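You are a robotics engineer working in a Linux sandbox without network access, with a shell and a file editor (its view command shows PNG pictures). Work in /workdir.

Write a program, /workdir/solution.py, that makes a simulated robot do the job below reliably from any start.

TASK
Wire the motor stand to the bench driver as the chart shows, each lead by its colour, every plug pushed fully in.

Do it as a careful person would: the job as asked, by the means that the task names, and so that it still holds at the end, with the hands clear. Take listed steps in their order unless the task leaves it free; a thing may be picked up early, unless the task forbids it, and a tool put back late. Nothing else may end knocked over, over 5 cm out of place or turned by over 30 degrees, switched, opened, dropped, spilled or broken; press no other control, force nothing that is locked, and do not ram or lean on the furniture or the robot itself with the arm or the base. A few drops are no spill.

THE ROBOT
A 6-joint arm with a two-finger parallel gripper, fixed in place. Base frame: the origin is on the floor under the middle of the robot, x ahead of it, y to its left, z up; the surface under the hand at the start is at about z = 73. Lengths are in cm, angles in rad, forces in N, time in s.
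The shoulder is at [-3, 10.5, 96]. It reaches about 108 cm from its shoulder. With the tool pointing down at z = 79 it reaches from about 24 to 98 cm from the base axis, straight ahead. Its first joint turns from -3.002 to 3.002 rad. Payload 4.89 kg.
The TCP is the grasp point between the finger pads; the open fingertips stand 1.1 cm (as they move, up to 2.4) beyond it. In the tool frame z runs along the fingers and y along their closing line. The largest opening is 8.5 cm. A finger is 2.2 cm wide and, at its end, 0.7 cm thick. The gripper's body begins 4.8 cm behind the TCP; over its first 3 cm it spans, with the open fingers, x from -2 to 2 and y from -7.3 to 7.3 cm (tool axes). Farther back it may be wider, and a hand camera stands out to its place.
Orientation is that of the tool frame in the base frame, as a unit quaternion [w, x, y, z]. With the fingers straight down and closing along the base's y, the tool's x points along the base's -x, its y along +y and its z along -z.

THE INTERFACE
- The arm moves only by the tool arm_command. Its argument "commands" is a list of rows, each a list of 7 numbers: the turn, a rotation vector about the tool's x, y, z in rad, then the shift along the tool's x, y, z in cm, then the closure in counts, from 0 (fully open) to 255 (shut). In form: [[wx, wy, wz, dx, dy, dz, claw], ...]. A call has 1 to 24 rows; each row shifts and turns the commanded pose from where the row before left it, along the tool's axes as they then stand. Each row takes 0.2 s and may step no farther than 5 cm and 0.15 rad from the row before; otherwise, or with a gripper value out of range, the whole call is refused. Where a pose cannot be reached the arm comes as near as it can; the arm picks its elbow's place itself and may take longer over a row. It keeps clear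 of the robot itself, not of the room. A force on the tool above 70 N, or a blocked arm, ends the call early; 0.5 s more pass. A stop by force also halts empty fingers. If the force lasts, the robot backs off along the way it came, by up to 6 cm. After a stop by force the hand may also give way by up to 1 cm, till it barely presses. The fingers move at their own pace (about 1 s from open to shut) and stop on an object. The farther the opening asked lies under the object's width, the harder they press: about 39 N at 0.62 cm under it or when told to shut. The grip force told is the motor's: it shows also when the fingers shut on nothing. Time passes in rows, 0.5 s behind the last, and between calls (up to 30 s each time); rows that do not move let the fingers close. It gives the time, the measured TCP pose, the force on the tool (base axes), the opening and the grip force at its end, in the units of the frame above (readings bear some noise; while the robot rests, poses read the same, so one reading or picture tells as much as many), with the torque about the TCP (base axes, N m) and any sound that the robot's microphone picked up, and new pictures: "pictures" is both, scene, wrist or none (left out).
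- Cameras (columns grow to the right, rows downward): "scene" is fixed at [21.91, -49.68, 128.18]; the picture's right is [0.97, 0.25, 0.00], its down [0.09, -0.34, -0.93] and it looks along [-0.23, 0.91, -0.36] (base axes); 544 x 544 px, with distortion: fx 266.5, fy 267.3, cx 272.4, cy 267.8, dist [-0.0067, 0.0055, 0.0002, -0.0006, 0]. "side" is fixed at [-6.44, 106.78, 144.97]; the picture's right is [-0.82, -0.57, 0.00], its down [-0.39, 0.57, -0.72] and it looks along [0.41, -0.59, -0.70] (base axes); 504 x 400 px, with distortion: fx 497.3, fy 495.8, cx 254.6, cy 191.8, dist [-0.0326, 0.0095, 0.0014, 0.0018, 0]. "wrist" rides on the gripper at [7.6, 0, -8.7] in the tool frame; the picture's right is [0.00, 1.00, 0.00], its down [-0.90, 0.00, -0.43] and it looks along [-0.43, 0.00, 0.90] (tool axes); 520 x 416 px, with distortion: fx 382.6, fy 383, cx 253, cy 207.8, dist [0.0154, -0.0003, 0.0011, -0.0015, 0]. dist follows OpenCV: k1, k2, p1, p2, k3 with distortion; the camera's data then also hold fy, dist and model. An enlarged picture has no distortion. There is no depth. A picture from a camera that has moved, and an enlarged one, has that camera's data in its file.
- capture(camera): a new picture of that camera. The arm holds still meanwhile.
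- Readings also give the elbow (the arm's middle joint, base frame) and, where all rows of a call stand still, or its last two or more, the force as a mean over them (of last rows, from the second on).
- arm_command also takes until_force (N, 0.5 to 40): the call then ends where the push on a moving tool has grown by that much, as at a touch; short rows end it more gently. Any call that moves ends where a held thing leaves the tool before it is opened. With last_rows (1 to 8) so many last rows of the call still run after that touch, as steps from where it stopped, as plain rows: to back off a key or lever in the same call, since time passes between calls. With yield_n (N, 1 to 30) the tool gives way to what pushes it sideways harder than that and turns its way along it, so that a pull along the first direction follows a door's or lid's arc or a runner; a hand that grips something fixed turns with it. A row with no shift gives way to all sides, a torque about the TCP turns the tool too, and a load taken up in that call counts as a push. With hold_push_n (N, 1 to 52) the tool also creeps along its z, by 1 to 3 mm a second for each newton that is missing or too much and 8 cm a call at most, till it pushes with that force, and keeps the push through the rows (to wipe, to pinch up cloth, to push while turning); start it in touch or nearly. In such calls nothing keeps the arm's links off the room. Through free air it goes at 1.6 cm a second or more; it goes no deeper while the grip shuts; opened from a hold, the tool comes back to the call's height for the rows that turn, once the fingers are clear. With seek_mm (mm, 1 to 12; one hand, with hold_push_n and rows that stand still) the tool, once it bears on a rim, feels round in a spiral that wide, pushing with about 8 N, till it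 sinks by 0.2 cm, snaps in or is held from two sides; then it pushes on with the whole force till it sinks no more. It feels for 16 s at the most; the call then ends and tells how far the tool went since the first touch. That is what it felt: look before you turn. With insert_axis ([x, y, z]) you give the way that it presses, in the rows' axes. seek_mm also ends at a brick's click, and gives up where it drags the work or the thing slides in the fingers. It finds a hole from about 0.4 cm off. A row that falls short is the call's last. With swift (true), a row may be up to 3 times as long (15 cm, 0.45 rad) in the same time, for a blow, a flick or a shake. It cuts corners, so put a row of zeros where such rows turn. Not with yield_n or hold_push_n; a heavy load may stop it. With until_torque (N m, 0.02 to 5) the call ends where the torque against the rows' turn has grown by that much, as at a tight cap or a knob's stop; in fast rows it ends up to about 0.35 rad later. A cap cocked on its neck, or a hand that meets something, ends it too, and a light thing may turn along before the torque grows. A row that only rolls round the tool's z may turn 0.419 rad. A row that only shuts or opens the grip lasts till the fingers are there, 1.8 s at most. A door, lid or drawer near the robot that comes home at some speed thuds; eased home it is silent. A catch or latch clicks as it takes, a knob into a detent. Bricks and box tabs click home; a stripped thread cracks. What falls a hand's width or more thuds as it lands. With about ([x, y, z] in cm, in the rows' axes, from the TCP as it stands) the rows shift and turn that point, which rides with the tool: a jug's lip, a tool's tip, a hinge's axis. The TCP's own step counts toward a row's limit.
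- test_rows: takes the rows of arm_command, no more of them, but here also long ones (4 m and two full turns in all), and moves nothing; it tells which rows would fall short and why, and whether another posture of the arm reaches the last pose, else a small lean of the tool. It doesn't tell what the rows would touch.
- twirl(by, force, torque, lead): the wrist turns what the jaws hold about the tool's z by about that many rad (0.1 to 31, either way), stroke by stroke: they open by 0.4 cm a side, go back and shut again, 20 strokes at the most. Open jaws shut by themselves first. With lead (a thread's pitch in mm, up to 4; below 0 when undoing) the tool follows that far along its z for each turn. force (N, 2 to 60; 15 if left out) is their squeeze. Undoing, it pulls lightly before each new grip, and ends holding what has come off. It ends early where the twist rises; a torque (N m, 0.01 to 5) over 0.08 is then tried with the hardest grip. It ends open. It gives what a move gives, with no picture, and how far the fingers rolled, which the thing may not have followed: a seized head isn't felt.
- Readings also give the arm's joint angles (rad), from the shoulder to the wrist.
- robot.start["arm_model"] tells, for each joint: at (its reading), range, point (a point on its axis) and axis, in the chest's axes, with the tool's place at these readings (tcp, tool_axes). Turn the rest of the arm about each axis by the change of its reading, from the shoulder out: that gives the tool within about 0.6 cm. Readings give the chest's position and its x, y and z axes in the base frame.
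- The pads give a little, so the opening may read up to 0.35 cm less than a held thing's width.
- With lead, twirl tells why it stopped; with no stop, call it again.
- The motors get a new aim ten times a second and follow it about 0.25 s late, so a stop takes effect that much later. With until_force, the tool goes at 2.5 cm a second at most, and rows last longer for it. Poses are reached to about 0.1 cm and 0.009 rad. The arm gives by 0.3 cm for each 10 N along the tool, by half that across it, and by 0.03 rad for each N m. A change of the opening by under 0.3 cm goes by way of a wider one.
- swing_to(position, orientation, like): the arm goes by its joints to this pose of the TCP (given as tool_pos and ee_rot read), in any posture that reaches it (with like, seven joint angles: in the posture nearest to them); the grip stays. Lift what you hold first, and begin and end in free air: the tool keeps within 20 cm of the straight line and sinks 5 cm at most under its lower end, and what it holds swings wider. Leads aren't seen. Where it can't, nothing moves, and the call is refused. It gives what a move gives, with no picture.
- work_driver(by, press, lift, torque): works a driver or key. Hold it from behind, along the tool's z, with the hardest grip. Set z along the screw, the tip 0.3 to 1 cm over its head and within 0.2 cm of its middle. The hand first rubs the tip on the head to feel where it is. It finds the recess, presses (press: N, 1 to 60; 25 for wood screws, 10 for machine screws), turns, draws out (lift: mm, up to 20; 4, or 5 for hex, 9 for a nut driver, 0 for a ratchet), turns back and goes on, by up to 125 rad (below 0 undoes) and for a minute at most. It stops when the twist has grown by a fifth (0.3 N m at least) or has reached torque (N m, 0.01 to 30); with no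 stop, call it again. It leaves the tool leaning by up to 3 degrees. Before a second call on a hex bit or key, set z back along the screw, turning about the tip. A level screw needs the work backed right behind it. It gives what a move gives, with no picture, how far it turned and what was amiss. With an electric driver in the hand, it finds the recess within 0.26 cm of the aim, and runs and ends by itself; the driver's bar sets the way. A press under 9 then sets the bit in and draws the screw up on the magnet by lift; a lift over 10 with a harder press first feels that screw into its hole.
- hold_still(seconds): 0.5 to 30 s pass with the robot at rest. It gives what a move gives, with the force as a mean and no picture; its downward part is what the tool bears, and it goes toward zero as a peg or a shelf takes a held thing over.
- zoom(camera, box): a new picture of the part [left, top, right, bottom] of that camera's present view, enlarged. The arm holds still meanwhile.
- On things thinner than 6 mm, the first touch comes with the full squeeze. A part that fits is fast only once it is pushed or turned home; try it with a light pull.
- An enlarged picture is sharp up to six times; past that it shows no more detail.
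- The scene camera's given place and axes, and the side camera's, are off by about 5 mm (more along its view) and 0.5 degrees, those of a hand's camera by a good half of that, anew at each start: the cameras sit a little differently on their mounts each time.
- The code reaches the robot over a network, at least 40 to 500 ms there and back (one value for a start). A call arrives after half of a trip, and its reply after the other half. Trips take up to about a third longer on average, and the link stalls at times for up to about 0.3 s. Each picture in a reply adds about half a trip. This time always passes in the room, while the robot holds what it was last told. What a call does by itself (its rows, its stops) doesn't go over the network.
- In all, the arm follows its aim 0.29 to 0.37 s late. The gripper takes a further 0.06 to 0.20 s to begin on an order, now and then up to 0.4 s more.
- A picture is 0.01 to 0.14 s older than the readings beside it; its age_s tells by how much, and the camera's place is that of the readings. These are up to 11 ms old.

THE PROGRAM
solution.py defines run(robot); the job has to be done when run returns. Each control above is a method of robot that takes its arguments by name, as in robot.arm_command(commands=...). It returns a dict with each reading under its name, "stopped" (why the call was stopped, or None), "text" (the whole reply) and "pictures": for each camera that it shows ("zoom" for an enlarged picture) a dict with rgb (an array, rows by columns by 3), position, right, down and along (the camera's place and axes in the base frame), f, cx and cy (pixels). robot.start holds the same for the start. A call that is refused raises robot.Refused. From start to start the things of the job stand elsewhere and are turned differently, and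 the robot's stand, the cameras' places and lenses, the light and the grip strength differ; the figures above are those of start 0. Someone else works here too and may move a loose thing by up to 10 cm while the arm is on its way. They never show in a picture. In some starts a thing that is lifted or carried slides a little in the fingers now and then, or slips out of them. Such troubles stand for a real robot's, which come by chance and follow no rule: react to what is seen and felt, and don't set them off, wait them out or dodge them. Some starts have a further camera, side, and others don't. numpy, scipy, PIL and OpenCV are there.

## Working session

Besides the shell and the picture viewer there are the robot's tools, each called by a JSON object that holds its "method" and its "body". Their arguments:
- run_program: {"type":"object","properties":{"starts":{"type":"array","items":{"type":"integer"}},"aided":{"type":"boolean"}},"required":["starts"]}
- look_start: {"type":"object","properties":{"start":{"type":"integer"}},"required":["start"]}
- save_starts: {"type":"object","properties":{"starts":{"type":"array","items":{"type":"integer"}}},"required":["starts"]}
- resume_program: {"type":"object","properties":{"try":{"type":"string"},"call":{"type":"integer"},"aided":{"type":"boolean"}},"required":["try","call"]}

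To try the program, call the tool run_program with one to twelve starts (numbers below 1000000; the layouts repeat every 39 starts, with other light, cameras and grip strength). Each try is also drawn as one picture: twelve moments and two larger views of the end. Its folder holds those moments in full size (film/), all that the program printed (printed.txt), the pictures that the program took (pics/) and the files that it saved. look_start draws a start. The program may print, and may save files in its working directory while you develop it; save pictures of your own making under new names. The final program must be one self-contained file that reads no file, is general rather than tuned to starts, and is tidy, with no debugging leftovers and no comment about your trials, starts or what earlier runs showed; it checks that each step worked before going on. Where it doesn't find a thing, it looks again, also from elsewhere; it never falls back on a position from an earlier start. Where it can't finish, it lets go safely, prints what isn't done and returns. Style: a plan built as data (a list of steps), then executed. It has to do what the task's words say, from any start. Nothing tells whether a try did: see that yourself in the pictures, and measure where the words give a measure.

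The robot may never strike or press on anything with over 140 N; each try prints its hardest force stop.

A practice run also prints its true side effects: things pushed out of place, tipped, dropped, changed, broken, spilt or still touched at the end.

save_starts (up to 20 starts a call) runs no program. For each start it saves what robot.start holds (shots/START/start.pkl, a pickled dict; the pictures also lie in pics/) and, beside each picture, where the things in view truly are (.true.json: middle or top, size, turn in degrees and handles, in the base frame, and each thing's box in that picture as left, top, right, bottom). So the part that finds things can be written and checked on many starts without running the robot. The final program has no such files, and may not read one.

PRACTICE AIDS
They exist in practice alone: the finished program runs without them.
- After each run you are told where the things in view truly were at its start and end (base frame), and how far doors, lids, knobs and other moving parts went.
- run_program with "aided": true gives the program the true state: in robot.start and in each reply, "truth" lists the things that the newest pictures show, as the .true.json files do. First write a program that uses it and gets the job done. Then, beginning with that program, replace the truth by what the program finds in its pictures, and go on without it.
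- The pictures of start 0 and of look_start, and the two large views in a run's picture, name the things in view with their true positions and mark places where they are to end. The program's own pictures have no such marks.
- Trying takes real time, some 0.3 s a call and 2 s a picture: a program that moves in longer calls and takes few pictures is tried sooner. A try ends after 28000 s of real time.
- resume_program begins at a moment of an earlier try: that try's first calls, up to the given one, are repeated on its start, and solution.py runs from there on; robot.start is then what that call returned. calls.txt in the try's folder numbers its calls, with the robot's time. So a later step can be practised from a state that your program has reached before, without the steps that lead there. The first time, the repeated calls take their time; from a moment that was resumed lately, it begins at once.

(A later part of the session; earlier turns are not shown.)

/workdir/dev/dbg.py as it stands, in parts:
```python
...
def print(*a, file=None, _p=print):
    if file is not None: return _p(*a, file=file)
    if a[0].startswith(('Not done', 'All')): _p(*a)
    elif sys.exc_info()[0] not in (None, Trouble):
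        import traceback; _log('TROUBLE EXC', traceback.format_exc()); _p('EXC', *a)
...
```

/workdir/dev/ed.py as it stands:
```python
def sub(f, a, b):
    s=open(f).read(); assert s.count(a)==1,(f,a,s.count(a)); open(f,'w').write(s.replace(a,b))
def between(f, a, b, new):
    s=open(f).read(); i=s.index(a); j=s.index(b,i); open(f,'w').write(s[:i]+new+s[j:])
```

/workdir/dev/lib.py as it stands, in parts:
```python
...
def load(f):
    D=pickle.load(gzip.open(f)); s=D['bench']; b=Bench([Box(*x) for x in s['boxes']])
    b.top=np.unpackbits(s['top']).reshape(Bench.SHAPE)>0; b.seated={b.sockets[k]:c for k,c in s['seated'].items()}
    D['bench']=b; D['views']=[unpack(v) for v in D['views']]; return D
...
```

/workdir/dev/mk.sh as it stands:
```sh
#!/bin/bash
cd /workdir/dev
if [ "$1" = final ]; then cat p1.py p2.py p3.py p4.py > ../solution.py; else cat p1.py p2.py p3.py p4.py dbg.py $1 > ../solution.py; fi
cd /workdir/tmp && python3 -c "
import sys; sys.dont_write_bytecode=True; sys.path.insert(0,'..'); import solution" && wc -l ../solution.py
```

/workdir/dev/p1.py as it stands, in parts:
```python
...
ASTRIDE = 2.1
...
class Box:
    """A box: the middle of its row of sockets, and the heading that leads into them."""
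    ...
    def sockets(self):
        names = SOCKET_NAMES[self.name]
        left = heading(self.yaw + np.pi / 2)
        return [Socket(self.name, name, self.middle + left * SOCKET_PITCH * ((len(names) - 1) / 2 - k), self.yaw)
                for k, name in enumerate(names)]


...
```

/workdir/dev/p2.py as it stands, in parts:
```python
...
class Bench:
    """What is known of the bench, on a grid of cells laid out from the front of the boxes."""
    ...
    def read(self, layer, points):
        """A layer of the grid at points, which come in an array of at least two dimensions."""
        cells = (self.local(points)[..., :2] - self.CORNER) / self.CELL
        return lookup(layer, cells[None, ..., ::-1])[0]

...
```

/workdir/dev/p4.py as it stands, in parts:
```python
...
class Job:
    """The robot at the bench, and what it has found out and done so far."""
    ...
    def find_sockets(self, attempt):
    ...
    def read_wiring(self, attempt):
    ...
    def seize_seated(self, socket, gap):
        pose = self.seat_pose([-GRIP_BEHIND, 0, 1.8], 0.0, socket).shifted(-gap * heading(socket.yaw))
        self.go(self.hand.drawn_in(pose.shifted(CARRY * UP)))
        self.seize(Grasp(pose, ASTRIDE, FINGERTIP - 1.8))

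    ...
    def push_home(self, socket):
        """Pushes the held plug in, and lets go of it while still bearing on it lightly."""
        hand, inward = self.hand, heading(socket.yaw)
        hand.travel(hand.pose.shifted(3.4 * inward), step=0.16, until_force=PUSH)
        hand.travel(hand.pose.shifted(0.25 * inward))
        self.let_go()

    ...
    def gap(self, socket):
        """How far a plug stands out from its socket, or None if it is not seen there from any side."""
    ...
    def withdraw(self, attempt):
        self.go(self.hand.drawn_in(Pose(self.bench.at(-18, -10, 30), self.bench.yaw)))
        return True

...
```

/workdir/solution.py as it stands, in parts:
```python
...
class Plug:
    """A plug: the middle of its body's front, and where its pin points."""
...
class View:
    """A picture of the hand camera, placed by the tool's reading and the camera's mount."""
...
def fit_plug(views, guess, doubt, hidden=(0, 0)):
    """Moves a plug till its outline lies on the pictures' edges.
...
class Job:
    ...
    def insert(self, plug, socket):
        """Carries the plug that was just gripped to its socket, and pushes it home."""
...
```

View /workdir/tmp/seat029.png

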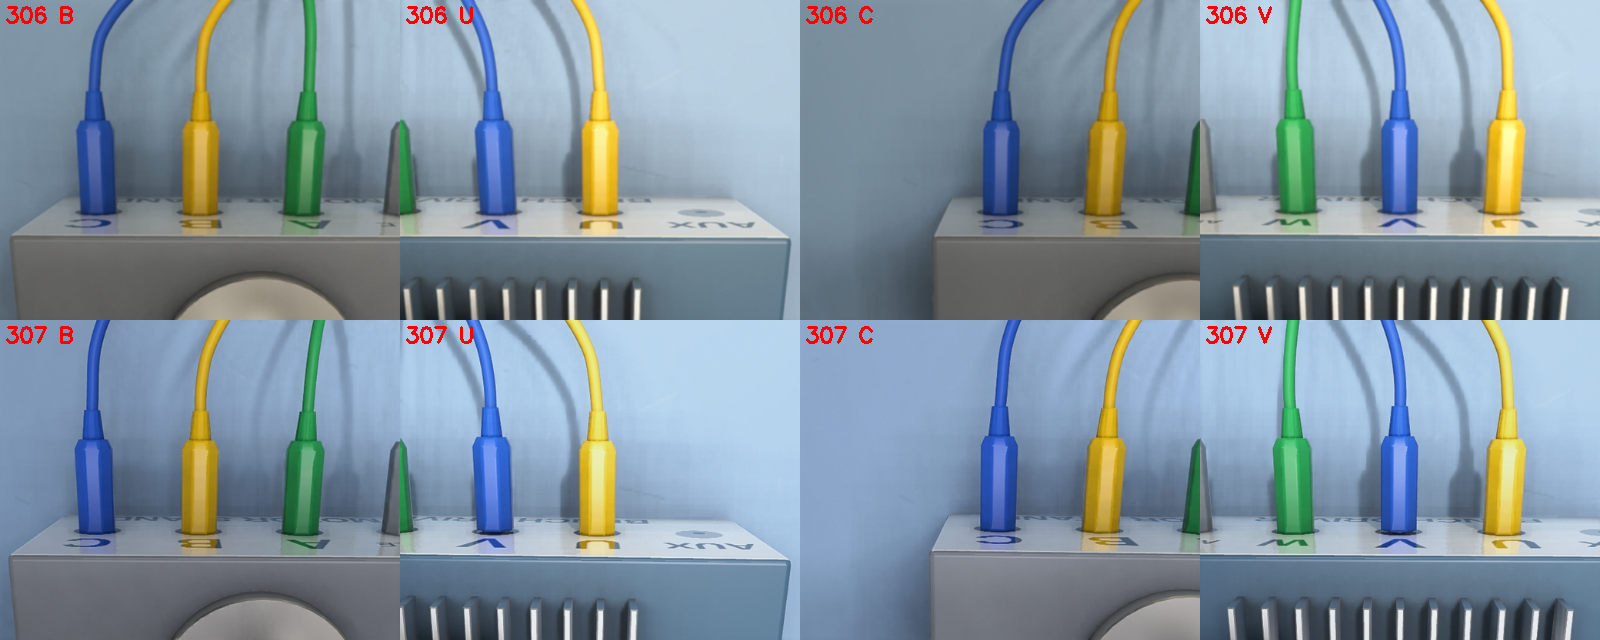

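```bash
cd /workdir/tmp; cat ../runs/029_start307/pics/284_zoom.json; echo; cat sn.py; cat > seat.py <<'E'
import sys,glob,json,cv2,numpy as np
sys.dont_write_bytecode=True; sys.path.insert(0,'..')
import solution as S
face={300:(45,56.35),301:(50,66.35),302:(50,46.35),303:(50,61.35),304:(45,56.35),305:(45,61.35),306:(55,51.35),307:(45,56.35),308:(45,56.35),309:(55,66.35),310:(45,56.35),311:(45,56.35)}
offs=[-14.1,-10.6,-7.1,-3.6,3.6,7.1,10.6,14.1]; cols=['blue','yellow','green','grey','grey','green','blue','yellow']
for s,(fx,cy) in face.items():
    f=sorted(glob.glob(f'/workdir/runs/029_start{s}/pics/*_zoom.png'))[-8:]
    out=[]
    for p,o,c in zip(f,offs,cols):
        j=json.load(open(p[:-3]+'json')); j=j.get('camera',j) if isinstance(j.get('camera'),dict) else j
        pic=dict(j,rgb=cv2.imread(p)[...,::-1])
        v=S.View(pic,np.array(j['position'],float),np.zeros(6),None)
        g=S.Plug(c,np.array([fx-0.4,cy+o,77.0]),0.0)
        pl=S.fit_plug([v],g,(0.5,0.3,0.005,0.02,0.005),hidden=(0.01,2))
        out.append((pl.front[0],pl.score))
    x=np.array([o[0] for o in out]); print(s,'short of median (cm):',np.round(np.median(x)-x,2),'min score %.2f'%min(o[1] for o in out),flush=True)
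E
timeout 550 python3 seat.py
```

```text
{"position": [41.24, 66.92, 98.77], "right": [-0.0042, 1.0, 0.0002], "down": [0.9392, 0.0039, 0.3432], "along": [0.3432, 0.0016, -0.9392], "f": 797.1, "cx": 245.0, "cy": 433.4, "age_s": 0.033}
import re,glob,sys,numpy as np
out=[];stage={}
for d in sorted(sum([glob.glob('/workdir/runs/'+p) for p in sys.argv[1:]],[])):
    L=open(d+'/log.txt').read().split('\n'); G=[float(l.split()[-1]) for l in L if ' gap ' in l and 'None' not in l]; med=np.median(G)
    for i,l in enumerate(L):
        if ' gap ' in l and 'None' not in l and float(l.split()[-1])>=0.06:
            after=''.join(L[i+1:i+5]); before=L[i-4:i]
            if 'seize' not in ''.join(L[i+1:i+3]): continue
            nxt=next(x for x in L[i+1:] if ' gap ' in x)
            out.append((round(float(l.split()[-1])-med,2),'snap-later' if 'snap' in after else 'snapped',l.split()[-3][0]+l.split()[-2],round(float(nxt.split()[-1])-med,2),d[14:]))
        if 'snap' in l:
            k='seek' if 'sank' in l else 'push' if 'force on' in l else 'other'; stage[k]=stage.get(k,0)+1
for o in sorted(out): print(*o)
print(stage)
300 short of median (cm): [-0.01  0.02 -0.01  0.01  0.01 -0.01 -0.02  0.01] min score 0.45
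301 short of median (cm): [ 0.   -0.01 -0.01  0.01  0.02  0.   -0.   -0.01] min score 0.44
302 short of median (cm): [-0.01  0.01 -0.    0.   -0.    0.02  0.03 -0.  ] min score 0.41
303 short of median (cm): [ 0.01 -0.   -0.    0.   -0.01 -0.01  0.01  0.  ] min score 0.44
304 short of median (cm): [-0.02 -0.02  0.   -0.   -0.    0.    0.03  0.01] min score 0.21
305 short of median (cm): [-0.03 -0.03  0.03  0.01 -0.01  0.04 -0.01  0.02] min score 0.45
306 short of median (cm): [-0.01 -0.   -0.   -0.    0.    0.01  0.01  0.  ] min score 0.40
307 short of median (cm): [ 0.02 -0.03  0.   -0.03 -0.    0.01  0.1  -0.01] min score 0.39
308 short of median (cm): [ 0.02 -0.01  0.01 -0.01 -0.   -0.03  0.04  0.  ] min score 0.44
309 short of median (cm): [-0.    0.02  0.    0.02  0.   -0.02 -0.05 -0.06] min score 0.23
310 short of median (cm): [-0.    0.01 -0.01 -0.01 -0.01  0.01  0.03  0.  ] min score 0.38
311 short of median (cm): [-0.01 -0.01  0.01  0.02 -0.01 -0.    0.    0.02] min score 0.48
```

```bash
cd /workdir/tmp; python3 sn.py '022_*' '023_*' '025_*' '026_*' '027_*' '028_*' | cut -c1-70; tail -n 3 ../runs/029_start307/calls.txt; ls ../runs/029_start307
cat > ../dev/x_probe.py <<'E'


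def run(robot):
    job = Job(robot)
    job.find_sockets(0)
    job.read_wiring(0)
    bench, hand = job.bench, job.hand
    bench.seated.update(job.wiring)
    hand.opening = ASTRIDE
    gaps = {str(s): round(float(job.gap(s)), 3) for s in sorted(bench.seated, key=lambda s: s.place[1])}
    print('gaps', gaps)
    note = hand.note
    def loud(reply):
        heard = [l for l in reply['text'].split('\n') if l.startswith('heard')]
        if heard or reply['stopped']: print('  ', reply['tool_pos'], reply.get('mean force', reply['wrist_force']), heard, (reply['stopped'] or '')[:60])
        return note(reply)
    hand.note = loud
    s = bench.sockets['driver', 'V']
    job.seize_seated(s, gaps[str(s)])
    print('gripped', hand.position, hand.width)
    job.push_home(s)
    print('gap after push', job.gap(s))
    job.withdraw(0)
E
cd ../dev; cp ../solution.py final029.py; cat p1.py p2.py p3.py p4.py x_probe.py > ../solution.py
```

```text
0.06 snapped sANGLE 0.0 025_start170
0.08 snapped sA -0.03 025_start169
0.08 snapped sB -0.02 026_start233
0.1 snapped dANGLE 0.02 027_start265
0.11 snapped dW -0.03 025_start174
0.13 snapped dANGLE 0.04 027_start270
0.13 snapped dW 0.02 027_start268
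0.14 snapped dANGLE -0.02 027_start257
0.14 snapped dU -0.02 025_start165
0.14 snapped dV -0.04 026_start231
0.14 snapped dV -0.0 022_start5030
0.14 snapped sANGLE -0.02 022_start5017
0.16 snapped dANGLE 0.01 026_start231
0.21 snap-later dU -0.02 027_start234
0.23 snap-later dW -0.02 028_start269
0.24 snap-later dANGLE 0.0 026_start223
0.28 snap-later dV 0.02 027_start268
0.3 snap-later dW 0.02 026_start233
0.32 snap-later dV -0.05 025_start161
0.35 snap-later dU 0.02 027_start268
0.39 snap-later dU -0.07 025_start161
0.43 snap-later dU -0.04 026_start228
0.48 snap-later dW -0.01 027_start269
0.6 snap-later dV -0.05 027_start257
{'seek': 316, 'push': 82}
244 633.8 s arm_command
245 634.0 s zoom
246 638.0 s arm_command
calls.txt
film
film.png
pics
printed.txt
solution.py
```

{"method": "resume_program", "body": {"try": "029_start307", "call": 246, "aided": false}}

```text
start 307: the program crashed; ended at 616 s after 0 calls; force stops 0; side effects: none; picture: runs/030_start307/film.png
truly, at the start (base frame, cm): green lead middle [41.2, 58.3, 73.3]; green plug middle [39.9, 78.0, 73.6], turned -149.0 degrees; green plug middle [42.5, 38.5, 73.6], turned -131.0 degrees; grey lead middle [34.9, 60.7, 73.3]; grey plug middle [33.3, 80.4, 73.6], turned -23.0 degrees; grey plug middle [36.6, 41.1, 73.6], turned -113.0 degrees; yellow lead middle [32.2, 49.2, 73.3]; yellow plug middle [29.7, 68.8, 73.6], turned -83.0 degrees; yellow plug middle [34.8, 29.5, 73.6], turned -118.0 degrees; blue lead middle [24.9, 57.6, 73.3]; blue plug middle [25.0, 77.4, 73.6], turned -19.0 degrees; blue plug middle [24.8, 37.8, 73.6], turned -128.0 degrees; wiring chart middle [63.7, 55.9, 86.3], turned -89.0 degrees
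truly, at the end (base frame, cm): green lead middle [33.8, 57.7, 75.3]; green plug middle [43.9, 63.5, 77.0], turned -85.0 degrees; green plug middle [43.9, 49.3, 77.0], turned 90.0 degrees; grey lead middle [34.3, 55.0, 76.4]; grey plug middle [43.8, 60.0, 77.0], turned 103.0 degrees; grey plug middle [43.8, 52.8, 77.0], turned -23.0 degrees; yellow lead middle [35.0, 57.6, 76.7]; yellow plug middle [43.7, 70.5, 77.0], turned 58.0 degrees; yellow plug middle [43.9, 45.8, 77.0], turned 48.0 degrees; blue lead middle [35.0, 54.7, 77.0]; blue plug middle [43.8, 67.0, 77.0], turned -76.0 degrees; blue plug middle [43.9, 42.3, 77.0], turned 30.0 degrees; wiring chart middle [63.7, 55.9, 86.3], turned -89.0 degrees
truly, parts that move: brown spares box right back ear turns from 90 (shut) to 0 (open) degrees: 0 at the start, 0 to 0 on the way, 0 at the end; brown spares box right side turns from 90 (shut) to 0 (open) degrees: 0 at the start, 0 to 0 on the way, 0 at the end; brown spares box right lid wing turns from 90 (shut) to 0 (open) degrees: 0 at the start, 0 to 0 on the way, 0 at the end
Traceback (most recent call last):
  File "solution.py", line 1428, in run
    job = Job(robot)
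  File "solution.py", line 898, in __init__
    self.hand = Hand(robot)
                ~~~~^^^^^^^
  File "solution.py", line 718, in __init__
    self.picture = robot.start["pictures"]["wrist"]
                   ~~~~~~~~~~~~~~~~~~~~~~~^^^^^^^^^
KeyError: 'wrist'
```

```bash
cd /workdir/dev; python3 - <<'E'
from ed import *
sub('x_probe.py',"    job = Job(robot)\n","    robot.start['pictures'] = robot.capture(camera='wrist')['pictures']\n    if 'arm_model' not in robot.start: robot.start['arm_model'] = ARM_MODEL\n    job = Job(robot)\n")
between('x_probe.py',"    s = bench.sockets['driver', 'V']","    job.withdraw(0)","""    for name in 'VU':
        s = bench.sockets['driver', name]
        job.seize_seated(s, gaps[str(s)])
        print('gripped', name, hand.position, hand.width)
        job.push_home(s)
        print('gap after push', name, job.gap(s))
""")
import pickle,glob
st=pickle.load(open(sorted(glob.glob('/workdir/shots/*/start.pkl'))[0],'rb'))
import numpy as np
open('x_probe.py','a').write(f"\nARM_MODEL = {{'point': [{np.array(st['arm_model']['point'][0]).tolist()}]}}\n")
# the sockets are filled, so the boxes come from the known layout instead of the pictures
sub('x_probe.py',"    job.find_sockets(0)\n    job.read_wiring(0)\n","""    job.bench = Bench([Box('driver', np.array([45.0, 67.0, 77.0]), 0.0), Box('stand', np.array([45.0, 47.5, 77.0]), 0.0)])
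    K = job.bench.sockets
    job.wiring = {K['driver', 'U']: 'yellow', K['stand', 'B']: 'yellow', K['driver', 'V']: 'blue', K['stand', 'C']: 'blue',
                  K['driver', 'W']: 'green', K['stand', 'A']: 'green', K['driver', 'ANGLE']: 'grey', K['stand', 'ANGLE']: 'grey'}
""")
sub('x_probe.py',"round(float(job.gap(s)), 3)","job.gap(s)")
sub('x_probe.py',"job.seize_seated(s, gaps[str(s)])","job.seize_seated(s, 0.3)")
E
grep -h " cal " ../runs/027_*/log.txt | tail -n 4 | cut -c1-220; cat p1.py p2.py p3.py p4.py x_probe.py > ../solution.py; cat x_probe.py
```

```text
[18|23] cal [  0.04  -3.2  -10.88] [ 0.02 -0.54  0.19] [array([54.58, 57.48, 76.98]), array([54.58, 76.99, 76.99])] 0.11
[18|24] cal [  0.04  -3.2  -10.88] [ 0.02 -0.54  0.19] [array([54.57, 57.48, 76.98]), array([54.58, 76.99, 76.99])] 0.105
[19|18] cal [ -0.29  -3.3  -11.29] [-0.62  0.27 -0.47] [array([44.55, 47.48, 77.04]), array([44.51, 66.98, 77.01])] 0.082
[19|19] cal [ -0.29  -3.32 -11.29] [-0.65  0.27 -0.49] [array([44.56, 47.48, 77.03]), array([44.51, 66.97, 77.  ])] 0.062


def run(robot):
    robot.start['pictures'] = robot.capture(camera='wrist')['pictures']
    if 'arm_model' not in robot.start: robot.start['arm_model'] = ARM_MODEL
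    job = Job(robot)
    job.bench = Bench([Box('driver', np.array([45.0, 67.0, 77.0]), 0.0), Box('stand', np.array([45.0, 47.5, 77.0]), 0.0)])
    K = job.bench.sockets
    job.wiring = {K['driver', 'U']: 'yellow', K['stand', 'B']: 'yellow', K['driver', 'V']: 'blue', K['stand', 'C']: 'blue',
                  K['driver', 'W']: 'green', K['stand', 'A']: 'green', K['driver', 'ANGLE']: 'grey', K['stand', 'ANGLE']: 'grey'}
    bench, hand = job.bench, job.hand
    bench.seated.update(job.wiring)
    hand.opening = ASTRIDE
    gaps = {str(s): job.gap(s) for s in sorted(bench.seated, key=lambda s: s.place[1])}
    print('gaps', gaps)
    note = hand.note
    def loud(reply):
        heard = [l for l in reply['text'].split('\n') if l.startswith('heard')]
        if heard or reply['stopped']: print('  ', reply['tool_pos'], reply.get('mean force', reply['wrist_force']), heard, (reply['stopped'] or '')[:60])
        return note(reply)
    hand.note = loud
    for name in 'VU':
        s = bench.sockets['driver', name]
        job.seize_seated(s, 0.3)
        print('gripped', name, hand.position, hand.width)
        job.push_home(s)
        print('gap after push', name, job.gap(s))
    job.withdraw(0)

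ARM_MODEL = {'point': [[6.0, 0.0, 0.0]]}
```

```bash
cd /workdir/dev; sed -i 's/\[45.0, 67.0, 77.0\]/[44.55, 66.98, 77.0]/; s/\[45.0, 47.5, 77.0\]/[44.55, 47.48, 77.0]/; s/seize_seated(s, 0.3)/seize_seated(s, 0.1)/' x_probe.py; cat p1.py p2.py p3.py p4.py x_probe.py > ../solution.py; grep -n "44.55\|seize_seated" x_probe.py | cut -c1-160
```

```text
7:    job.bench = Bench([Box('driver', np.array([44.55, 66.98, 77.0]), 0.0), Box('stand', np.array([44.55, 47.48, 77.0]), 0.0)])
24:        job.seize_seated(s, 0.1)
```

{"method": "resume_program", "body": {"try": "029_start307", "call": 246, "aided": false}}

```text
start 307: the program ran to its end; ended at 687 s after 40 calls; force stops 0; side effects: none; picture: runs/031_start307/film.png
truly, at the start (base frame, cm): green lead middle [41.2, 58.3, 73.3]; green plug middle [39.9, 78.0, 73.6], turned -149.0 degrees; green plug middle [42.5, 38.5, 73.6], turned -131.0 degrees; grey lead middle [34.9, 60.7, 73.3]; grey plug middle [33.3, 80.4, 73.6], turned -23.0 degrees; grey plug middle [36.6, 41.1, 73.6], turned -113.0 degrees; yellow lead middle [32.2, 49.2, 73.3]; yellow plug middle [29.7, 68.8, 73.6], turned -83.0 degrees; yellow plug middle [34.8, 29.5, 73.6], turned -118.0 degrees; blue lead middle [24.9, 57.6, 73.3]; blue plug middle [25.0, 77.4, 73.6], turned -19.0 degrees; blue plug middle [24.8, 37.8, 73.6], turned -128.0 degrees; wiring chart middle [63.7, 55.9, 86.3], turned -89.0 degrees
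truly, at the end (base frame, cm): green lead middle [33.8, 57.7, 75.2]; green plug middle [43.9, 63.5, 77.0], turned -86.0 degrees; green plug middle [43.9, 49.3, 77.0], turned 90.0 degrees; grey lead middle [34.3, 55.1, 76.4]; grey plug middle [43.8, 60.0, 77.0], turned 104.0 degrees; grey plug middle [43.8, 52.8, 77.0], turned -25.0 degrees; yellow lead middle [35.0, 57.6, 76.7]; yellow plug middle [43.9, 70.5, 77.0], turned -131.0 degrees; yellow plug middle [43.9, 45.8, 77.0], turned 49.0 degrees; blue lead middle [35.1, 54.8, 77.0]; blue plug middle [43.9, 67.0, 77.0], turned -127.0 degrees; blue plug middle [43.9, 42.3, 77.0], turned 33.0 degrees; wiring chart middle [63.7, 55.9, 86.3], turned -89.0 degrees
truly, parts that move: brown spares box right lid wing turns from 90 (shut) to 0 (open) degrees: 0 at the start, 0 to 0 on the way, 0 at the end; brown spares box right back ear turns from 90 (shut) to 0 (open) degrees: 0 at the start, 0 to 0 on the way, 0 at the end
gaps {'stand C': np.float64(-0.007304286802366278), 'stand B': np.float64(0.01686350891630184), 'stand A': np.float64(-0.0035893965739788314), 'stand ANGLE': np.float64(-0.03117236632903797), 'driver ANGLE': np.float64(-0.023335984143223243), 'driver W': np.float64(0.006261224061681503), 'driver V': np.float64(0.05878313735601637), 'driver U': np.float64(0.1363565037311929)}
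gripped V [42.53 67.   78.7 ] 1.19
   [43.05, 67.01, 78.64] [-0.4, -1.0, -1.1] [] stopped in row 12: the force on the tool changed by as much 
gap after push V 0.008756775294791908
gripped U [42.7  70.48 78.63] 1.2
   [43.08, 70.51, 78.57] [-0.7, -0.9, 0.4] [] stopped in row 11: the force on the tool changed by as much 
gap after push U -0.028553141794006365
```

```bash
cd /workdir/dev; ./mk.sh final; cmp ../solution.py ../runs/029_start300/solution.py && echo "identical to the build of run 029"
```

```text
1424 ../solution.py
identical to the build of run 029
```

{"method": "run_program", "body": {"starts": [312,313,314,315,316,317,318,319,320,321,322,323], "aided": false}}

```text
start 312: the program ran to its end; ended at 575 s after 227 calls; force stops 0; side effects: none; picture: runs/032_start312/film.png
truly, at the start (base frame, cm): green lead middle [30.3, 62.0, 73.5]; green plug middle [28.8, 81.4, 73.6], turned -167.0 degrees; green plug middle [33.9, 43.1, 73.6], turned 25.0 degrees; grey lead middle [38.6, 53.2, 73.3]; grey plug middle [36.6, 72.8, 73.6], turned -22.0 degrees; grey plug middle [40.6, 33.6, 73.6], turned -112.0 degrees; yellow lead middle [29.1, 54.3, 73.3]; yellow plug middle [30.0, 73.6, 73.8], turned -167.0 degrees; yellow plug middle [30.1, 35.3, 73.6], turned 19.0 degrees; blue lead middle [25.1, 51.6, 73.3]; blue plug middle [25.0, 71.4, 73.6], turned -31.0 degrees; blue plug middle [25.3, 31.8, 73.6], turned -97.0 degrees
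truly, at the end (base frame, cm): green lead middle [33.4, 56.8, 75.2]; green plug middle [43.8, 63.5, 77.0], turned 90.0 degrees; green plug middle [43.9, 49.3, 77.0], turned 90.0 degrees; grey lead middle [32.8, 56.3, 75.8]; grey plug middle [43.7, 60.0, 77.0], turned 90.0 degrees; grey plug middle [43.8, 52.8, 77.0], turned 53.0 degrees; yellow lead middle [35.3, 58.0, 76.3]; yellow plug middle [43.9, 70.5, 77.0], turned -99.0 degrees; yellow plug middle [43.9, 45.8, 77.0], turned -98.0 degrees; blue lead middle [35.1, 55.0, 76.1]; blue plug middle [43.8, 67.0, 77.0], turned -47.0 degrees; blue plug middle [43.9, 42.3, 77.0], turned -113.0 degrees; wiring chart middle [63.6, 55.4, 86.3], turned -90.0 degrees
truly, parts that move: brown spares box right back ear turns from 90 (shut) to 0 (open) degrees: 0 at the start, 0 to 0 on the way, 0 at the end; brown spares box right lid wing turns from 90 (shut) to 0 (open) degrees: 0 at the start, 0 to 0 on the way, 0 at the end; brown spares box right side turns from 90 (shut) to 0 (open) degrees: 0 at the start, 0 to 0 on the way, 0 at the end
All plugs are in.

start 313: the program ran to its end; ended at 696 s after 257 calls; force stops 0; side effects: none; picture: runs/032_start313/film.png
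truly, at the start (base frame, cm): green lead middle [42.1, 60.5, 73.3]; green plug middle [43.0, 80.3, 73.6], turned -155.0 degrees; green plug middle [41.2, 40.7, 73.6], turned -137.0 degrees; grey lead middle [36.4, 57.3, 73.3]; grey plug middle [36.6, 77.0, 73.6], turned -28.0 degrees; grey plug middle [36.3, 37.6, 73.6], turned -118.0 degrees; yellow lead middle [31.7, 50.1, 73.3]; yellow plug middle [28.3, 69.6, 73.6], turned -80.0 degrees; yellow plug middle [35.1, 30.5, 73.6], turned -116.0 degrees; blue lead middle [25.1, 51.8, 73.3]; blue plug middle [22.7, 71.4, 73.6], turned -12.0 degrees; blue plug middle [27.5, 32.1, 73.6], turned -121.0 degrees; dead battery middle [37.1, 14.0, 74.4], turned -82.0 degrees; white dome middle [42.1, -1.0, 83.6], turned -90.0 degrees; ball robot middle [42.1, -1.0, 79.0], turned -90.0 degrees
truly, at the end (base frame, cm): green lead middle [33.5, 56.8, 75.1]; green plug middle [43.9, 63.5, 77.0], turned 95.0 degrees; green plug middle [43.9, 49.3, 77.0], turned 90.0 degrees; grey lead middle [34.6, 54.3, 75.7]; grey plug middle [43.8, 60.0, 77.0], turned 109.0 degrees; grey plug middle [43.8, 52.8, 77.0], turned -74.0 degrees; yellow lead middle [35.1, 57.6, 76.1]; yellow plug middle [43.9, 70.5, 77.0], turned -141.0 degrees; yellow plug middle [43.9, 45.8, 77.0], turned 5.0 degrees; blue lead middle [35.1, 54.9, 76.5]; blue plug middle [43.9, 67.0, 77.0], turned 40.0 degrees; blue plug middle [43.9, 42.3, 77.0], turned 71.0 degrees; wiring chart middle [64.4, 56.5, 86.3], turned -90.0 degrees
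truly, parts that move: brown spares box right back ear turns from 90 (shut) to 0 (open) degrees: 0 at the start, 0 to 0 on the way, 0 at the end; brown spares box right lid wing turns from 90 (shut) to 0 (open) degrees: 0 at the start, 0 to 0 on the way, 0 at the end; brown spares box right side turns from 90 (shut) to 0 (open) degrees: 0 at the start, 0 to 0 on the way, 0 at the end
All plugs are in.

start 314: the program ran to its end; ended at 662 s after 252 calls; force stops 0; side effects: none; picture: runs/032_start314/film.png
truly, at the start (base frame, cm): green lead middle [45.0, 50.7, 73.3]; green plug middle [44.7, 70.5, 73.6], turned -159.0 degrees; green plug middle [45.3, 30.9, 73.6], turned -136.0 degrees; grey lead middle [43.3, 44.1, 73.3]; grey plug middle [46.3, 63.5, 73.6], turned 84.0 degrees; grey plug middle [40.2, 24.6, 73.6], turned -40.0 degrees; yellow lead middle [33.4, 56.2, 73.3]; yellow plug middle [33.9, 76.0, 73.6], turned -92.0 degrees; yellow plug middle [32.9, 36.4, 73.6], turned -127.0 degrees; blue lead middle [29.0, 46.5, 73.3]; blue plug middle [27.9, 66.3, 73.6], turned -16.0 degrees; blue plug middle [30.2, 26.7, 73.6], turned -124.0 degrees; wiring chart middle [69.5, 51.5, 86.3], turned -90.0 degrees
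truly, at the end (base frame, cm): green lead middle [38.9, 52.9, 75.1]; green plug middle [48.9, 58.5, 77.0], turned -93.0 degrees; green plug middle [48.9, 44.3, 77.0], turned 90.0 degrees; grey lead middle [38.2, 52.8, 75.0]; grey plug middle [48.8, 55.0, 77.0], turned -106.0 degrees; grey plug middle [48.8, 47.7, 77.0], turned 90.0 degrees; yellow lead middle [40.2, 52.8, 75.9]; yellow plug middle [48.9, 65.5, 77.0], turned 90.0 degrees; yellow plug middle [48.9, 40.8, 77.0], turned 92.0 degrees; blue lead middle [40.1, 49.8, 76.2]; blue plug middle [48.9, 62.0, 77.0], turned -110.0 degrees; blue plug middle [48.9, 37.2, 77.0], turned 21.0 degrees; wiring chart middle [69.5, 51.5, 86.3], turned -90.0 degrees
truly, parts that move: brown spares box right back ear turns from 90 (shut) to 0 (open) degrees: 0 at the start, 0 to 0 on the way, 0 at the end; brown spares box right lid wing turns from 90 (shut) to 0 (open) degrees: 0 at the start, 0 to 0 on the way, 0 at the end; brown spares box right side turns from 90 (shut) to 0 (open) degrees: 0 at the start, 0 to 0 on the way, 0 at the end; brown spares box right front ear turns from 90 (shut) to 0 (open) degrees: -0 at the start, -0 to -0 on the way, -0 at the end
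All plugs are in.

start 315: the program ran to its end; ended at 644 s after 244 calls; force stops 0; side effects: none; picture: runs/032_start315/film.png
truly, at the start (base frame, cm): green lead middle [37.7, 61.0, 73.3]; green plug middle [38.0, 80.8, 73.6], turned -161.0 degrees; green plug middle [37.5, 41.2, 73.6], turned -148.0 degrees; grey lead middle [33.9, 63.9, 73.3]; grey plug middle [34.0, 83.5, 73.6], turned 11.0 degrees; grey plug middle [33.9, 44.2, 73.6], turned 61.0 degrees; yellow lead middle [30.3, 63.5, 73.3]; yellow plug middle [30.7, 83.3, 73.6], turned -131.0 degrees; yellow plug middle [29.8, 43.7, 73.6], turned -145.0 degrees; blue lead middle [32.3, 50.7, 73.4]; blue plug middle [36.9, 69.6, 73.6], turned 70.0 degrees; blue plug middle [30.2, 31.2, 73.6], turned -13.0 degrees; white dome middle [42.1, 4.0, 83.6], turned -90.0 degrees; ball robot leaflet middle [64.0, 4.0, 86.3], turned -90.0 degrees; ball robot middle [42.1, 4.0, 79.0], turned -90.0 degrees; dead battery middle [37.1, 19.0, 74.4], turned -82.0 degrees
truly, at the end (base frame, cm): green lead middle [33.9, 62.9, 75.1]; green plug middle [43.9, 68.5, 77.0], turned 79.0 degrees; green plug middle [43.9, 54.3, 77.0], turned 90.0 degrees; grey lead middle [33.1, 62.2, 75.1]; grey plug middle [43.7, 65.0, 77.0], turned 119.0 degrees; grey plug middle [43.8, 57.8, 77.0], turned 90.0 degrees; yellow lead middle [35.1, 63.0, 75.9]; yellow plug middle [43.8, 75.5, 77.0], turned 50.0 degrees; yellow plug middle [43.9, 50.8, 77.0], turned 81.0 degrees; blue lead middle [35.1, 59.8, 76.1]; blue plug middle [43.9, 72.0, 77.0], turned 3.0 degrees; blue plug middle [43.9, 47.3, 77.0], turned 129.0 degrees; wiring chart middle [63.9, 61.8, 86.3], turned -91.0 degrees
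truly, parts that move: brown spares box right lid wing turns from 90 (shut) to 0 (open) degrees: 0 at the start, 0 to 0 on the way, 0 at the end; brown spares box right side turns from 90 (shut) to 0 (open) degrees: 0 at the start, 0 to 0 on the way, 0 at the end; brown spares box back wall turns from 90 (shut) to 0 (open) degrees: -0 at the start, -0 to -0 on the way, -0 at the end
All plugs are in.

start 316: the program ran to its end; ended at 763 s after 257 calls; force stops 0; side effects: none; picture: runs/032_start316/film.png
truly, at the start (base frame, cm): green lead middle [41.0, 60.4, 73.3]; green plug middle [41.6, 80.2, 73.6], turned -155.0 degrees; green plug middle [40.4, 40.6, 73.6], turned -136.0 degrees; grey lead middle [31.5, 59.7, 73.4]; grey plug middle [35.5, 78.9, 73.6], turned 165.0 degrees; grey plug middle [27.3, 40.5, 73.6], turned -7.0 degrees; yellow lead middle [31.2, 52.3, 73.3]; yellow plug middle [30.4, 71.9, 73.6], turned 170.0 degrees; yellow plug middle [30.1, 33.1, 73.6], turned 151.0 degrees; blue lead middle [34.4, 44.7, 73.3]; blue plug middle [35.7, 64.5, 73.6], turned -21.0 degrees; blue plug middle [33.0, 25.0, 73.6], turned -114.0 degrees
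truly, at the end (base frame, cm): green lead middle [33.3, 56.1, 75.4]; green plug middle [43.9, 63.5, 77.0], turned 90.0 degrees; green plug middle [43.9, 49.2, 77.0], turned 90.0 degrees; grey lead middle [34.8, 59.1, 75.5]; grey plug middle [43.8, 60.0, 77.0], turned 90.0 degrees; grey plug middle [43.8, 52.7, 77.0], turned 74.0 degrees; yellow lead middle [35.2, 58.8, 75.7]; yellow plug middle [43.9, 70.5, 77.0], turned 76.0 degrees; yellow plug middle [43.9, 45.8, 77.0], turned 30.0 degrees; blue lead middle [36.2, 53.6, 76.2]; blue plug middle [43.9, 67.0, 77.0], turned -90.0 degrees; blue plug middle [43.9, 42.3, 77.0], turned -90.0 degrees; wiring chart middle [64.0, 55.7, 86.3], turned -89.0 degrees
truly, parts that move: brown spares box right lid wing turns from 90 (shut) to 0 (open) degrees: 0 at the start, 0 to 0 on the way, 0 at the end; brown spares box right side turns from 90 (shut) to 0 (open) degrees: 0 at the start, 0 to 0 on the way, 0 at the end
All plugs are in.

start 317: the program ran to its end; ended at 638 s after 250 calls; force stops 0; side effects: none; picture: runs/032_start317/film.png
truly, at the start (base frame, cm): green lead middle [42.0, 54.7, 73.3]; green plug middle [41.7, 74.5, 73.6], turned -152.0 degrees; green plug middle [42.4, 34.9, 73.6], turned -133.0 degrees; grey lead middle [39.1, 61.7, 73.3]; grey plug middle [38.4, 81.4, 73.6], turned -26.0 degrees; grey plug middle [39.8, 42.0, 73.6], turned -115.0 degrees; yellow lead middle [30.8, 50.4, 73.3]; yellow plug middle [32.1, 70.2, 73.6], turned -94.0 degrees; yellow plug middle [29.6, 30.7, 73.6], turned -129.0 degrees; blue lead middle [23.6, 54.3, 73.3]; blue plug middle [24.2, 74.1, 73.6], turned -21.0 degrees; blue plug middle [23.0, 34.5, 73.6], turned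 -129.0 degrees
truly, at the end (base frame, cm): green lead middle [33.6, 55.5, 74.9]; green plug middle [43.9, 63.5, 77.0], turned 87.0 degrees; green plug middle [43.8, 49.2, 77.0], turned -103.0 degrees; grey lead middle [33.1, 56.9, 75.1]; grey plug middle [43.8, 60.0, 77.0], turned 152.0 degrees; grey plug middle [43.8, 52.7, 77.0], turned -89.0 degrees; yellow lead middle [35.2, 58.1, 76.0]; yellow plug middle [43.9, 70.5, 77.0], turned -1.0 degrees; yellow plug middle [43.9, 45.8, 77.0], turned 125.0 degrees; blue lead middle [35.0, 54.7, 76.0]; blue plug middle [43.8, 67.0, 77.0], turned 77.0 degrees; blue plug middle [43.9, 42.3, 77.0], turned -173.0 degrees; wiring chart middle [64.5, 56.5, 86.3], turned -90.0 degrees
truly, parts that move: brown spares box right back ear turns from 90 (shut) to 0 (open) degrees: 0 at the start, 0 to 0 on the way, 0 at the end; brown spares box right lid wing turns from 90 (shut) to 0 (open) degrees: 0 at the start, 0 to 0 on the way, 0 at the end; brown spares box right side turns from 90 (shut) to 0 (open) degrees: 0 at the start, 0 to 0 on the way, 0 at the end
All plugs are in.

start 318: the program ran to its end; ended at 587 s after 235 calls; force stops 0; side effects: none; picture: runs/032_start318/film.png
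truly, at the start (base frame, cm): green lead middle [43.7, 65.5, 73.3]; green plug middle [42.1, 85.3, 73.6], turned -147.0 degrees; green plug middle [45.3, 45.8, 73.6], turned -101.0 degrees; grey lead middle [33.3, 71.9, 73.5]; grey plug middle [28.5, 90.4, 73.6], turned 1.0 degrees; grey plug middle [44.8, 56.3, 74.0], turned -136.0 degrees; yellow lead middle [36.8, 60.3, 73.3]; yellow plug middle [33.3, 79.8, 73.6], turned -3.0 degrees; yellow plug middle [40.5, 40.9, 73.6], turned -138.0 degrees; blue lead middle [32.3, 71.2, 73.5]; blue plug middle [32.4, 90.9, 73.6], turned -39.0 degrees; blue plug middle [32.0, 51.4, 73.6], turned -165.0 degrees; white dome middle [47.1, 9.0, 83.6], turned -90.0 degrees; ball robot middle [47.1, 9.0, 79.0], turned -90.0 degrees; dead battery middle [42.1, 24.0, 74.4], turned -82.0 degrees; ball robot leaflet middle [69.0, 9.0, 86.3], turned -90.0 degrees
truly, at the end (base frame, cm): green lead middle [39.3, 67.3, 74.8]; green plug middle [48.9, 73.5, 77.0], turned 103.0 degrees; green plug middle [48.9, 59.3, 77.0], turned 90.0 degrees; grey lead middle [38.1, 66.8, 75.2]; grey plug middle [48.8, 70.0, 77.0], turned -90.0 degrees; grey plug middle [48.8, 62.7, 77.0], turned -89.0 degrees; yellow lead middle [40.3, 67.8, 75.6]; yellow plug middle [48.9, 80.5, 77.0], turned -82.0 degrees; yellow plug middle [48.9, 55.8, 77.0], turned 131.0 degrees; blue lead middle [40.2, 64.9, 75.8]; blue plug middle [48.9, 77.0, 77.0], turned 90.0 degrees; blue plug middle [48.9, 52.2, 77.0], turned 89.0 degrees; wiring chart middle [69.0, 67.1, 86.3], turned -89.0 degrees
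truly, parts that move: brown spares box right back ear turns from 90 (shut) to 0 (open) degrees: 0 at the start, 0 to 0 on the way, 0 at the end; brown spares box right lid wing turns from 90 (shut) to 0 (open) degrees: 0 at the start, 0 to 0 on the way, 0 at the end; brown spares box back wall turns from 90 (shut) to 0 (open) degrees: -0 at the start, -0 to -0 on the way, -0 at the end
All plugs are in.

start 319: the program ran to its end; ended at 744 s after 277 calls; force stops 0; side effects: none; picture: runs/032_start319/film.png
truly, at the start (base frame, cm): green lead middle [38.4, 46.0, 73.4]; green plug middle [39.2, 65.7, 73.6], turned 147.0 degrees; green plug middle [37.6, 26.3, 73.6], turned 4.0 degrees; grey lead middle [38.4, 55.3, 73.3]; grey plug middle [35.3, 74.6, 73.6], turned 22.0 degrees; grey plug middle [41.0, 35.8, 73.6], turned 168.0 degrees; yellow lead middle [36.0, 39.1, 73.3]; yellow plug middle [35.9, 58.9, 73.6], turned -149.0 degrees; yellow plug middle [36.5, 19.3, 73.6], turned -107.0 degrees; blue lead middle [28.9, 39.5, 73.3]; blue plug middle [27.4, 59.3, 73.6], turned -15.0 degrees; blue plug middle [30.4, 19.8, 73.6], turned -123.0 degrees; dead battery middle [37.1, 9.0, 74.4], turned -82.0 degrees; wiring chart middle [64.5, 51.5, 86.3], turned -90.0 degrees
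truly, at the end (base frame, cm): green lead middle [34.0, 52.0, 74.8]; green plug middle [43.9, 58.5, 77.0], turned -90.0 degrees; green plug middle [43.9, 44.3, 77.0], turned -96.0 degrees; grey lead middle [33.4, 52.5, 75.0]; grey plug middle [43.8, 55.0, 77.0], turned 90.0 degrees; grey plug middle [43.8, 47.8, 77.0], turned -67.0 degrees; yellow lead middle [35.2, 53.5, 75.9]; yellow plug middle [43.9, 65.5, 77.0], turned 90.0 degrees; yellow plug middle [43.9, 40.8, 77.0], turned 91.0 degrees; blue lead middle [35.1, 49.8, 76.0]; blue plug middle [43.9, 62.0, 77.0], turned 76.0 degrees; blue plug middle [43.9, 37.3, 77.0], turned 16.0 degrees; wiring chart middle [64.5, 51.5, 86.3], turned -90.0 degrees
truly, parts that move: brown spares box right back ear turns from 90 (shut) to 0 (open) degrees: 0 at the start, 0 to 0 on the way, 0 at the end; brown spares box right lid wing turns from 90 (shut) to 0 (open) degrees: 0 at the start, 0 to 0 on the way, 0 at the end; brown spares box right side turns from 90 (shut) to 0 (open) degrees: 0 at the start, 0 to 0 on the way, 0 at the end
All plugs are in.

start 320: the program ran to its end; ended at 705 s after 258 calls; force stops 0; side effects: none; picture: runs/032_start320/film.png
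truly, at the start (base frame, cm): green lead middle [42.8, 48.2, 73.3]; green plug middle [42.4, 68.0, 73.6], turned -152.0 degrees; green plug middle [43.3, 28.4, 73.6], turned -133.0 degrees; grey lead middle [36.9, 54.3, 73.3]; grey plug middle [35.4, 74.0, 73.6], turned -23.0 degrees; grey plug middle [38.3, 34.7, 73.6], turned -113.0 degrees; yellow lead middle [28.4, 61.5, 73.3]; yellow plug middle [28.6, 81.3, 73.6], turned -91.0 degrees; yellow plug middle [28.2, 41.7, 73.6], turned -126.0 degrees; blue lead middle [24.1, 48.6, 73.3]; blue plug middle [24.4, 68.4, 73.6], turned -20.0 degrees; blue plug middle [23.9, 28.8, 73.6], turned -128.0 degrees; wiring chart middle [64.1, 55.7, 86.3], turned -91.0 degrees; dead battery middle [37.1, 14.0, 74.4], turned -82.0 degrees
truly, at the end (base frame, cm): green lead middle [33.6, 57.5, 75.2]; green plug middle [43.9, 63.5, 77.0], turned -117.0 degrees; green plug middle [43.9, 49.2, 77.0], turned 90.0 degrees; grey lead middle [33.0, 57.2, 75.6]; grey plug middle [43.8, 60.0, 77.0], turned -112.0 degrees; grey plug middle [43.8, 52.7, 77.0], turned 90.0 degrees; yellow lead middle [35.2, 57.9, 75.9]; yellow plug middle [43.9, 70.5, 77.0], turned 49.0 degrees; yellow plug middle [43.9, 45.8, 77.0], turned 10.0 degrees; blue lead middle [35.0, 54.6, 75.8]; blue plug middle [43.9, 67.0, 77.0], turned -80.0 degrees; blue plug middle [43.9, 42.2, 77.0], turned 116.0 degrees; wiring chart middle [64.1, 55.7, 86.3], turned -91.0 degrees
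truly, parts that move: brown spares box right back ear turns from 90 (shut) to 0 (open) degrees: 0 at the start, 0 to 0 on the way, 0 at the end; brown spares box right lid wing turns from 90 (shut) to 0 (open) degrees: 0 at the start, 0 to 0 on the way, 0 at the end; brown spares box right side turns from 90 (shut) to 0 (open) degrees: 0 at the start, 0 to 0 on the way, 0 at the end
All plugs are in.

start 321: the program ran to its end; ended at 557 s after 225 calls; force stops 0; side effects: none; picture: runs/032_start321/film.png
truly, at the start (base frame, cm): green lead middle [41.5, 65.4, 73.3]; green plug middle [43.2, 85.1, 73.6], turned -158.0 degrees; green plug middle [39.8, 45.7, 73.6], turned -139.0 degrees; grey lead middle [35.8, 63.0, 73.3]; grey plug middle [38.0, 82.6, 73.6], turned -34.0 degrees; grey plug middle [33.6, 43.5, 73.6], turned -124.0 degrees; yellow lead middle [30.9, 53.7, 73.3]; yellow plug middle [31.4, 73.5, 73.6], turned -92.0 degrees; yellow plug middle [30.4, 33.9, 73.6], turned -127.0 degrees; blue lead middle [26.5, 62.8, 73.3]; blue plug middle [27.3, 82.6, 73.6], turned -21.0 degrees; blue plug middle [25.6, 43.0, 73.6], turned -130.0 degrees
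truly, at the end (base frame, cm): green lead middle [34.0, 62.8, 75.2]; green plug middle [43.9, 68.5, 77.0], turned -92.0 degrees; green plug middle [43.9, 54.2, 77.0], turned 90.0 degrees; grey lead middle [34.4, 60.1, 76.2]; grey plug middle [43.8, 65.0, 77.0], turned -121.0 degrees; grey plug middle [43.8, 57.7, 77.0], turned 87.0 degrees; yellow lead middle [35.0, 62.7, 76.8]; yellow plug middle [43.9, 75.5, 77.0], turned -84.0 degrees; yellow plug middle [43.9, 50.8, 77.0], turned -133.0 degrees; blue lead middle [35.1, 59.8, 77.1]; blue plug middle [43.9, 72.0, 77.0], turned 68.0 degrees; blue plug middle [43.9, 47.3, 77.0], turned -164.0 degrees; wiring chart middle [64.2, 60.7, 86.3], turned -89.0 degrees
truly, parts that move: brown spares box right lid wing turns from 90 (shut) to 0 (open) degrees: 0 at the start, 0 to 0 on the way, 0 at the end; brown spares box lid turns from 90 (shut) to 0 (open) degrees: -0 at the start, -0 to -0 on the way, -0 at the end; brown spares box lid flap turns from 90 (shut) to 0 (open) degrees: 0 at the start, 0 to 0 on the way, 0 at the end
All plugs are in.

start 322: the program ran to its end; ended at 548 s after 223 calls; force stops 0; side effects: none; picture: runs/032_start322/film.png
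truly, at the start (base frame, cm): green lead middle [39.0, 52.7, 73.3]; green plug middle [37.7, 72.5, 73.6], turned -149.0 degrees; green plug middle [40.3, 33.0, 73.6], turned -131.0 degrees; grey lead middle [31.0, 54.0, 73.3]; grey plug middle [32.1, 73.6, 73.6], turned 3.0 degrees; grey plug middle [29.5, 34.4, 73.6], turned -1.0 degrees; yellow lead middle [32.3, 45.5, 73.7]; yellow plug middle [26.7, 64.4, 73.6], turned -161.0 degrees; yellow plug middle [34.1, 25.8, 73.6], turned 0.0 degrees; blue lead middle [25.5, 57.0, 73.3]; blue plug middle [27.2, 76.7, 73.6], turned -22.0 degrees; blue plug middle [23.8, 37.3, 73.6], turned -114.0 degrees
truly, at the end (base frame, cm): green lead middle [34.0, 57.9, 75.0]; green plug middle [43.9, 63.5, 77.0], turned -74.0 degrees; green plug middle [43.9, 49.2, 77.0], turned 91.0 degrees; grey lead middle [33.3, 57.6, 75.1]; grey plug middle [43.8, 60.0, 77.0], turned 138.0 degrees; grey plug middle [43.8, 52.7, 77.0], turned 86.0 degrees; yellow lead middle [35.1, 58.3, 75.9]; yellow plug middle [43.9, 70.5, 77.0], turned 90.0 degrees; yellow plug middle [43.9, 45.8, 77.0], turned 90.0 degrees; blue lead middle [35.2, 54.9, 76.0]; blue plug middle [43.9, 67.0, 77.0], turned 83.0 degrees; blue plug middle [43.9, 42.3, 77.0], turned -176.0 degrees; wiring chart middle [63.7, 56.3, 86.3], turned -90.0 degrees
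truly, parts that move: brown spares box right back ear turns from 90 (shut) to 0 (open) degrees: 0 at the start, 0 to 0 on the way, 0 at the end; brown spares box right side turns from 90 (shut) to 0 (open) degrees: 0 at the start, 0 to 0 on the way, 0 at the end; brown spares box right lid wing turns from 90 (shut) to 0 (open) degrees: 0 at the start, 0 to 0 on the way, 0 at the end
All plugs are in.

start 323: the program ran to its end; ended at 568 s after 225 calls; force stops 0; side effects: none; picture: runs/032_start323/film.png
truly, at the start (base frame, cm): green lead middle [37.5, 55.6, 73.3]; green plug middle [35.7, 75.3, 73.6], turned -148.0 degrees; green plug middle [39.2, 35.8, 73.6], turned -129.0 degrees; grey lead middle [29.3, 64.1, 73.4]; grey plug middle [24.8, 83.3, 73.6], turned -18.0 degrees; grey plug middle [34.1, 45.0, 73.6], turned 107.0 degrees; yellow lead middle [31.7, 52.6, 73.3]; yellow plug middle [28.9, 72.1, 73.6], turned -3.0 degrees; yellow plug middle [34.3, 33.1, 73.6], turned 33.0 degrees; blue lead middle [24.3, 55.2, 73.3]; blue plug middle [24.9, 75.0, 73.6], turned -18.0 degrees; blue plug middle [23.6, 35.4, 73.6], turned -104.0 degrees; white dome middle [42.1, 4.0, 83.6], turned -90.0 degrees; ball robot leaflet middle [64.0, 4.0, 86.3], turned -90.0 degrees; ball robot middle [42.1, 4.0, 79.0], turned -90.0 degrees; dead battery middle [37.1, 19.0, 74.4], turned -82.0 degrees
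truly, at the end (base frame, cm): green lead middle [33.7, 61.9, 75.0]; green plug middle [43.9, 68.5, 77.0], turned -76.0 degrees; green plug middle [43.9, 54.2, 77.0], turned 90.0 degrees; grey lead middle [33.1, 62.3, 75.1]; grey plug middle [43.8, 65.0, 77.0], turned 96.0 degrees; grey plug middle [43.8, 57.7, 77.0], turned -67.0 degrees; yellow lead middle [35.2, 63.1, 75.9]; yellow plug middle [43.9, 75.5, 77.0], turned 74.0 degrees; yellow plug middle [43.9, 50.8, 77.0], turned 125.0 degrees; blue lead middle [35.0, 59.7, 76.0]; blue plug middle [43.9, 72.0, 77.0], turned 14.0 degrees; blue plug middle [43.9, 47.2, 77.0], turned 42.0 degrees; wiring chart middle [64.5, 61.5, 86.3], turned -90.0 degrees
truly, parts that move: brown spares box right back ear turns from 90 (shut) to 0 (open) degrees: 0 at the start, 0 to 0 on the way, 0 at the end; brown spares box right side turns from 90 (shut) to 0 (open) degrees: 0 at the start, 0 to 0 on the way, 0 at the end; brown spares box right lid wing turns from 90 (shut) to 0 (open) degrees: 0 at the start, 0 to 0 on the way, 0 at the end
All plugs are in.
```

```bash
cd /workdir/tmp; python3 - <<'E'
s=open('seat.py').read()
import re
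s=re.sub(r"face=\{.*\}\n","run=sys.argv[1]; face={int(a.split(':')[0]):(float(a.split(':')[1]),float(a.split(':')[2])+0.9) for a in sys.argv[2:]}\n",s)
s=s.replace("029_start{s}","{run}_start{s}").replace("fx-0.4","fx-0.5").replace("cy+o,","cy+o-0.9,")
open('seat.py','w').write(s)
E
timeout 570 python3 seat.py 032 312:45:56.35 313:45:56.35 314:50:51.35 315:45:61.35 316:45:56.35 317:45:56.35 318:50:66.35 319:45:51.35 320:45:56.35 321:45:61.35 322:45:56.35 323:45:61.35
```

```text
312 short of median (cm): [-0.02 -0.01  0.    0.01  0.   -0.    0.01 -0.01] min score 0.38
313 short of median (cm): [ 0.01 -0.01 -0.05  0.04  0.05 -0.02  0.01 -0.01] min score 0.47
314 short of median (cm): [-0.   -0.    0.01  0.01  0.   -0.    0.02 -0.01] min score 0.39
315 short of median (cm): [-0.   -0.01  0.   -0.01  0.    0.02  0.01 -0.01] min score 0.40
316 short of median (cm): [ 0.    0.01 -0.02 -0.    0.   -0.01  0.03 -0.  ] min score 0.48
317 short of median (cm): [-0.01 -0.01  0.02  0.03 -0.   -0.01  0.01  0.  ] min score 0.40
318 short of median (cm): [ 0.01  0.01 -0.    0.    0.01 -0.   -0.02 -0.03] min score 0.44
319 short of median (cm): [ 0.   -0.01  0.01 -0.01  0.02 -0.01  0.01 -0.  ] min score 0.45
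320 short of median (cm): [ 0.   -0.06 -0.    0.02  0.01 -0.04  0.03 -0.07] min score 0.41
321 short of median (cm): [ 0.01  0.   -0.01 -0.    0.01 -0.   -0.01  0.01] min score 0.45
322 short of median (cm): [ 0.   -0.03  0.02  0.03  0.   -0.02 -0.02 -0.  ] min score 0.44
323 short of median (cm): [-0.02  0.   -0.01 -0.    0.   -0.01  0.01  0.  ] min score 0.38
```

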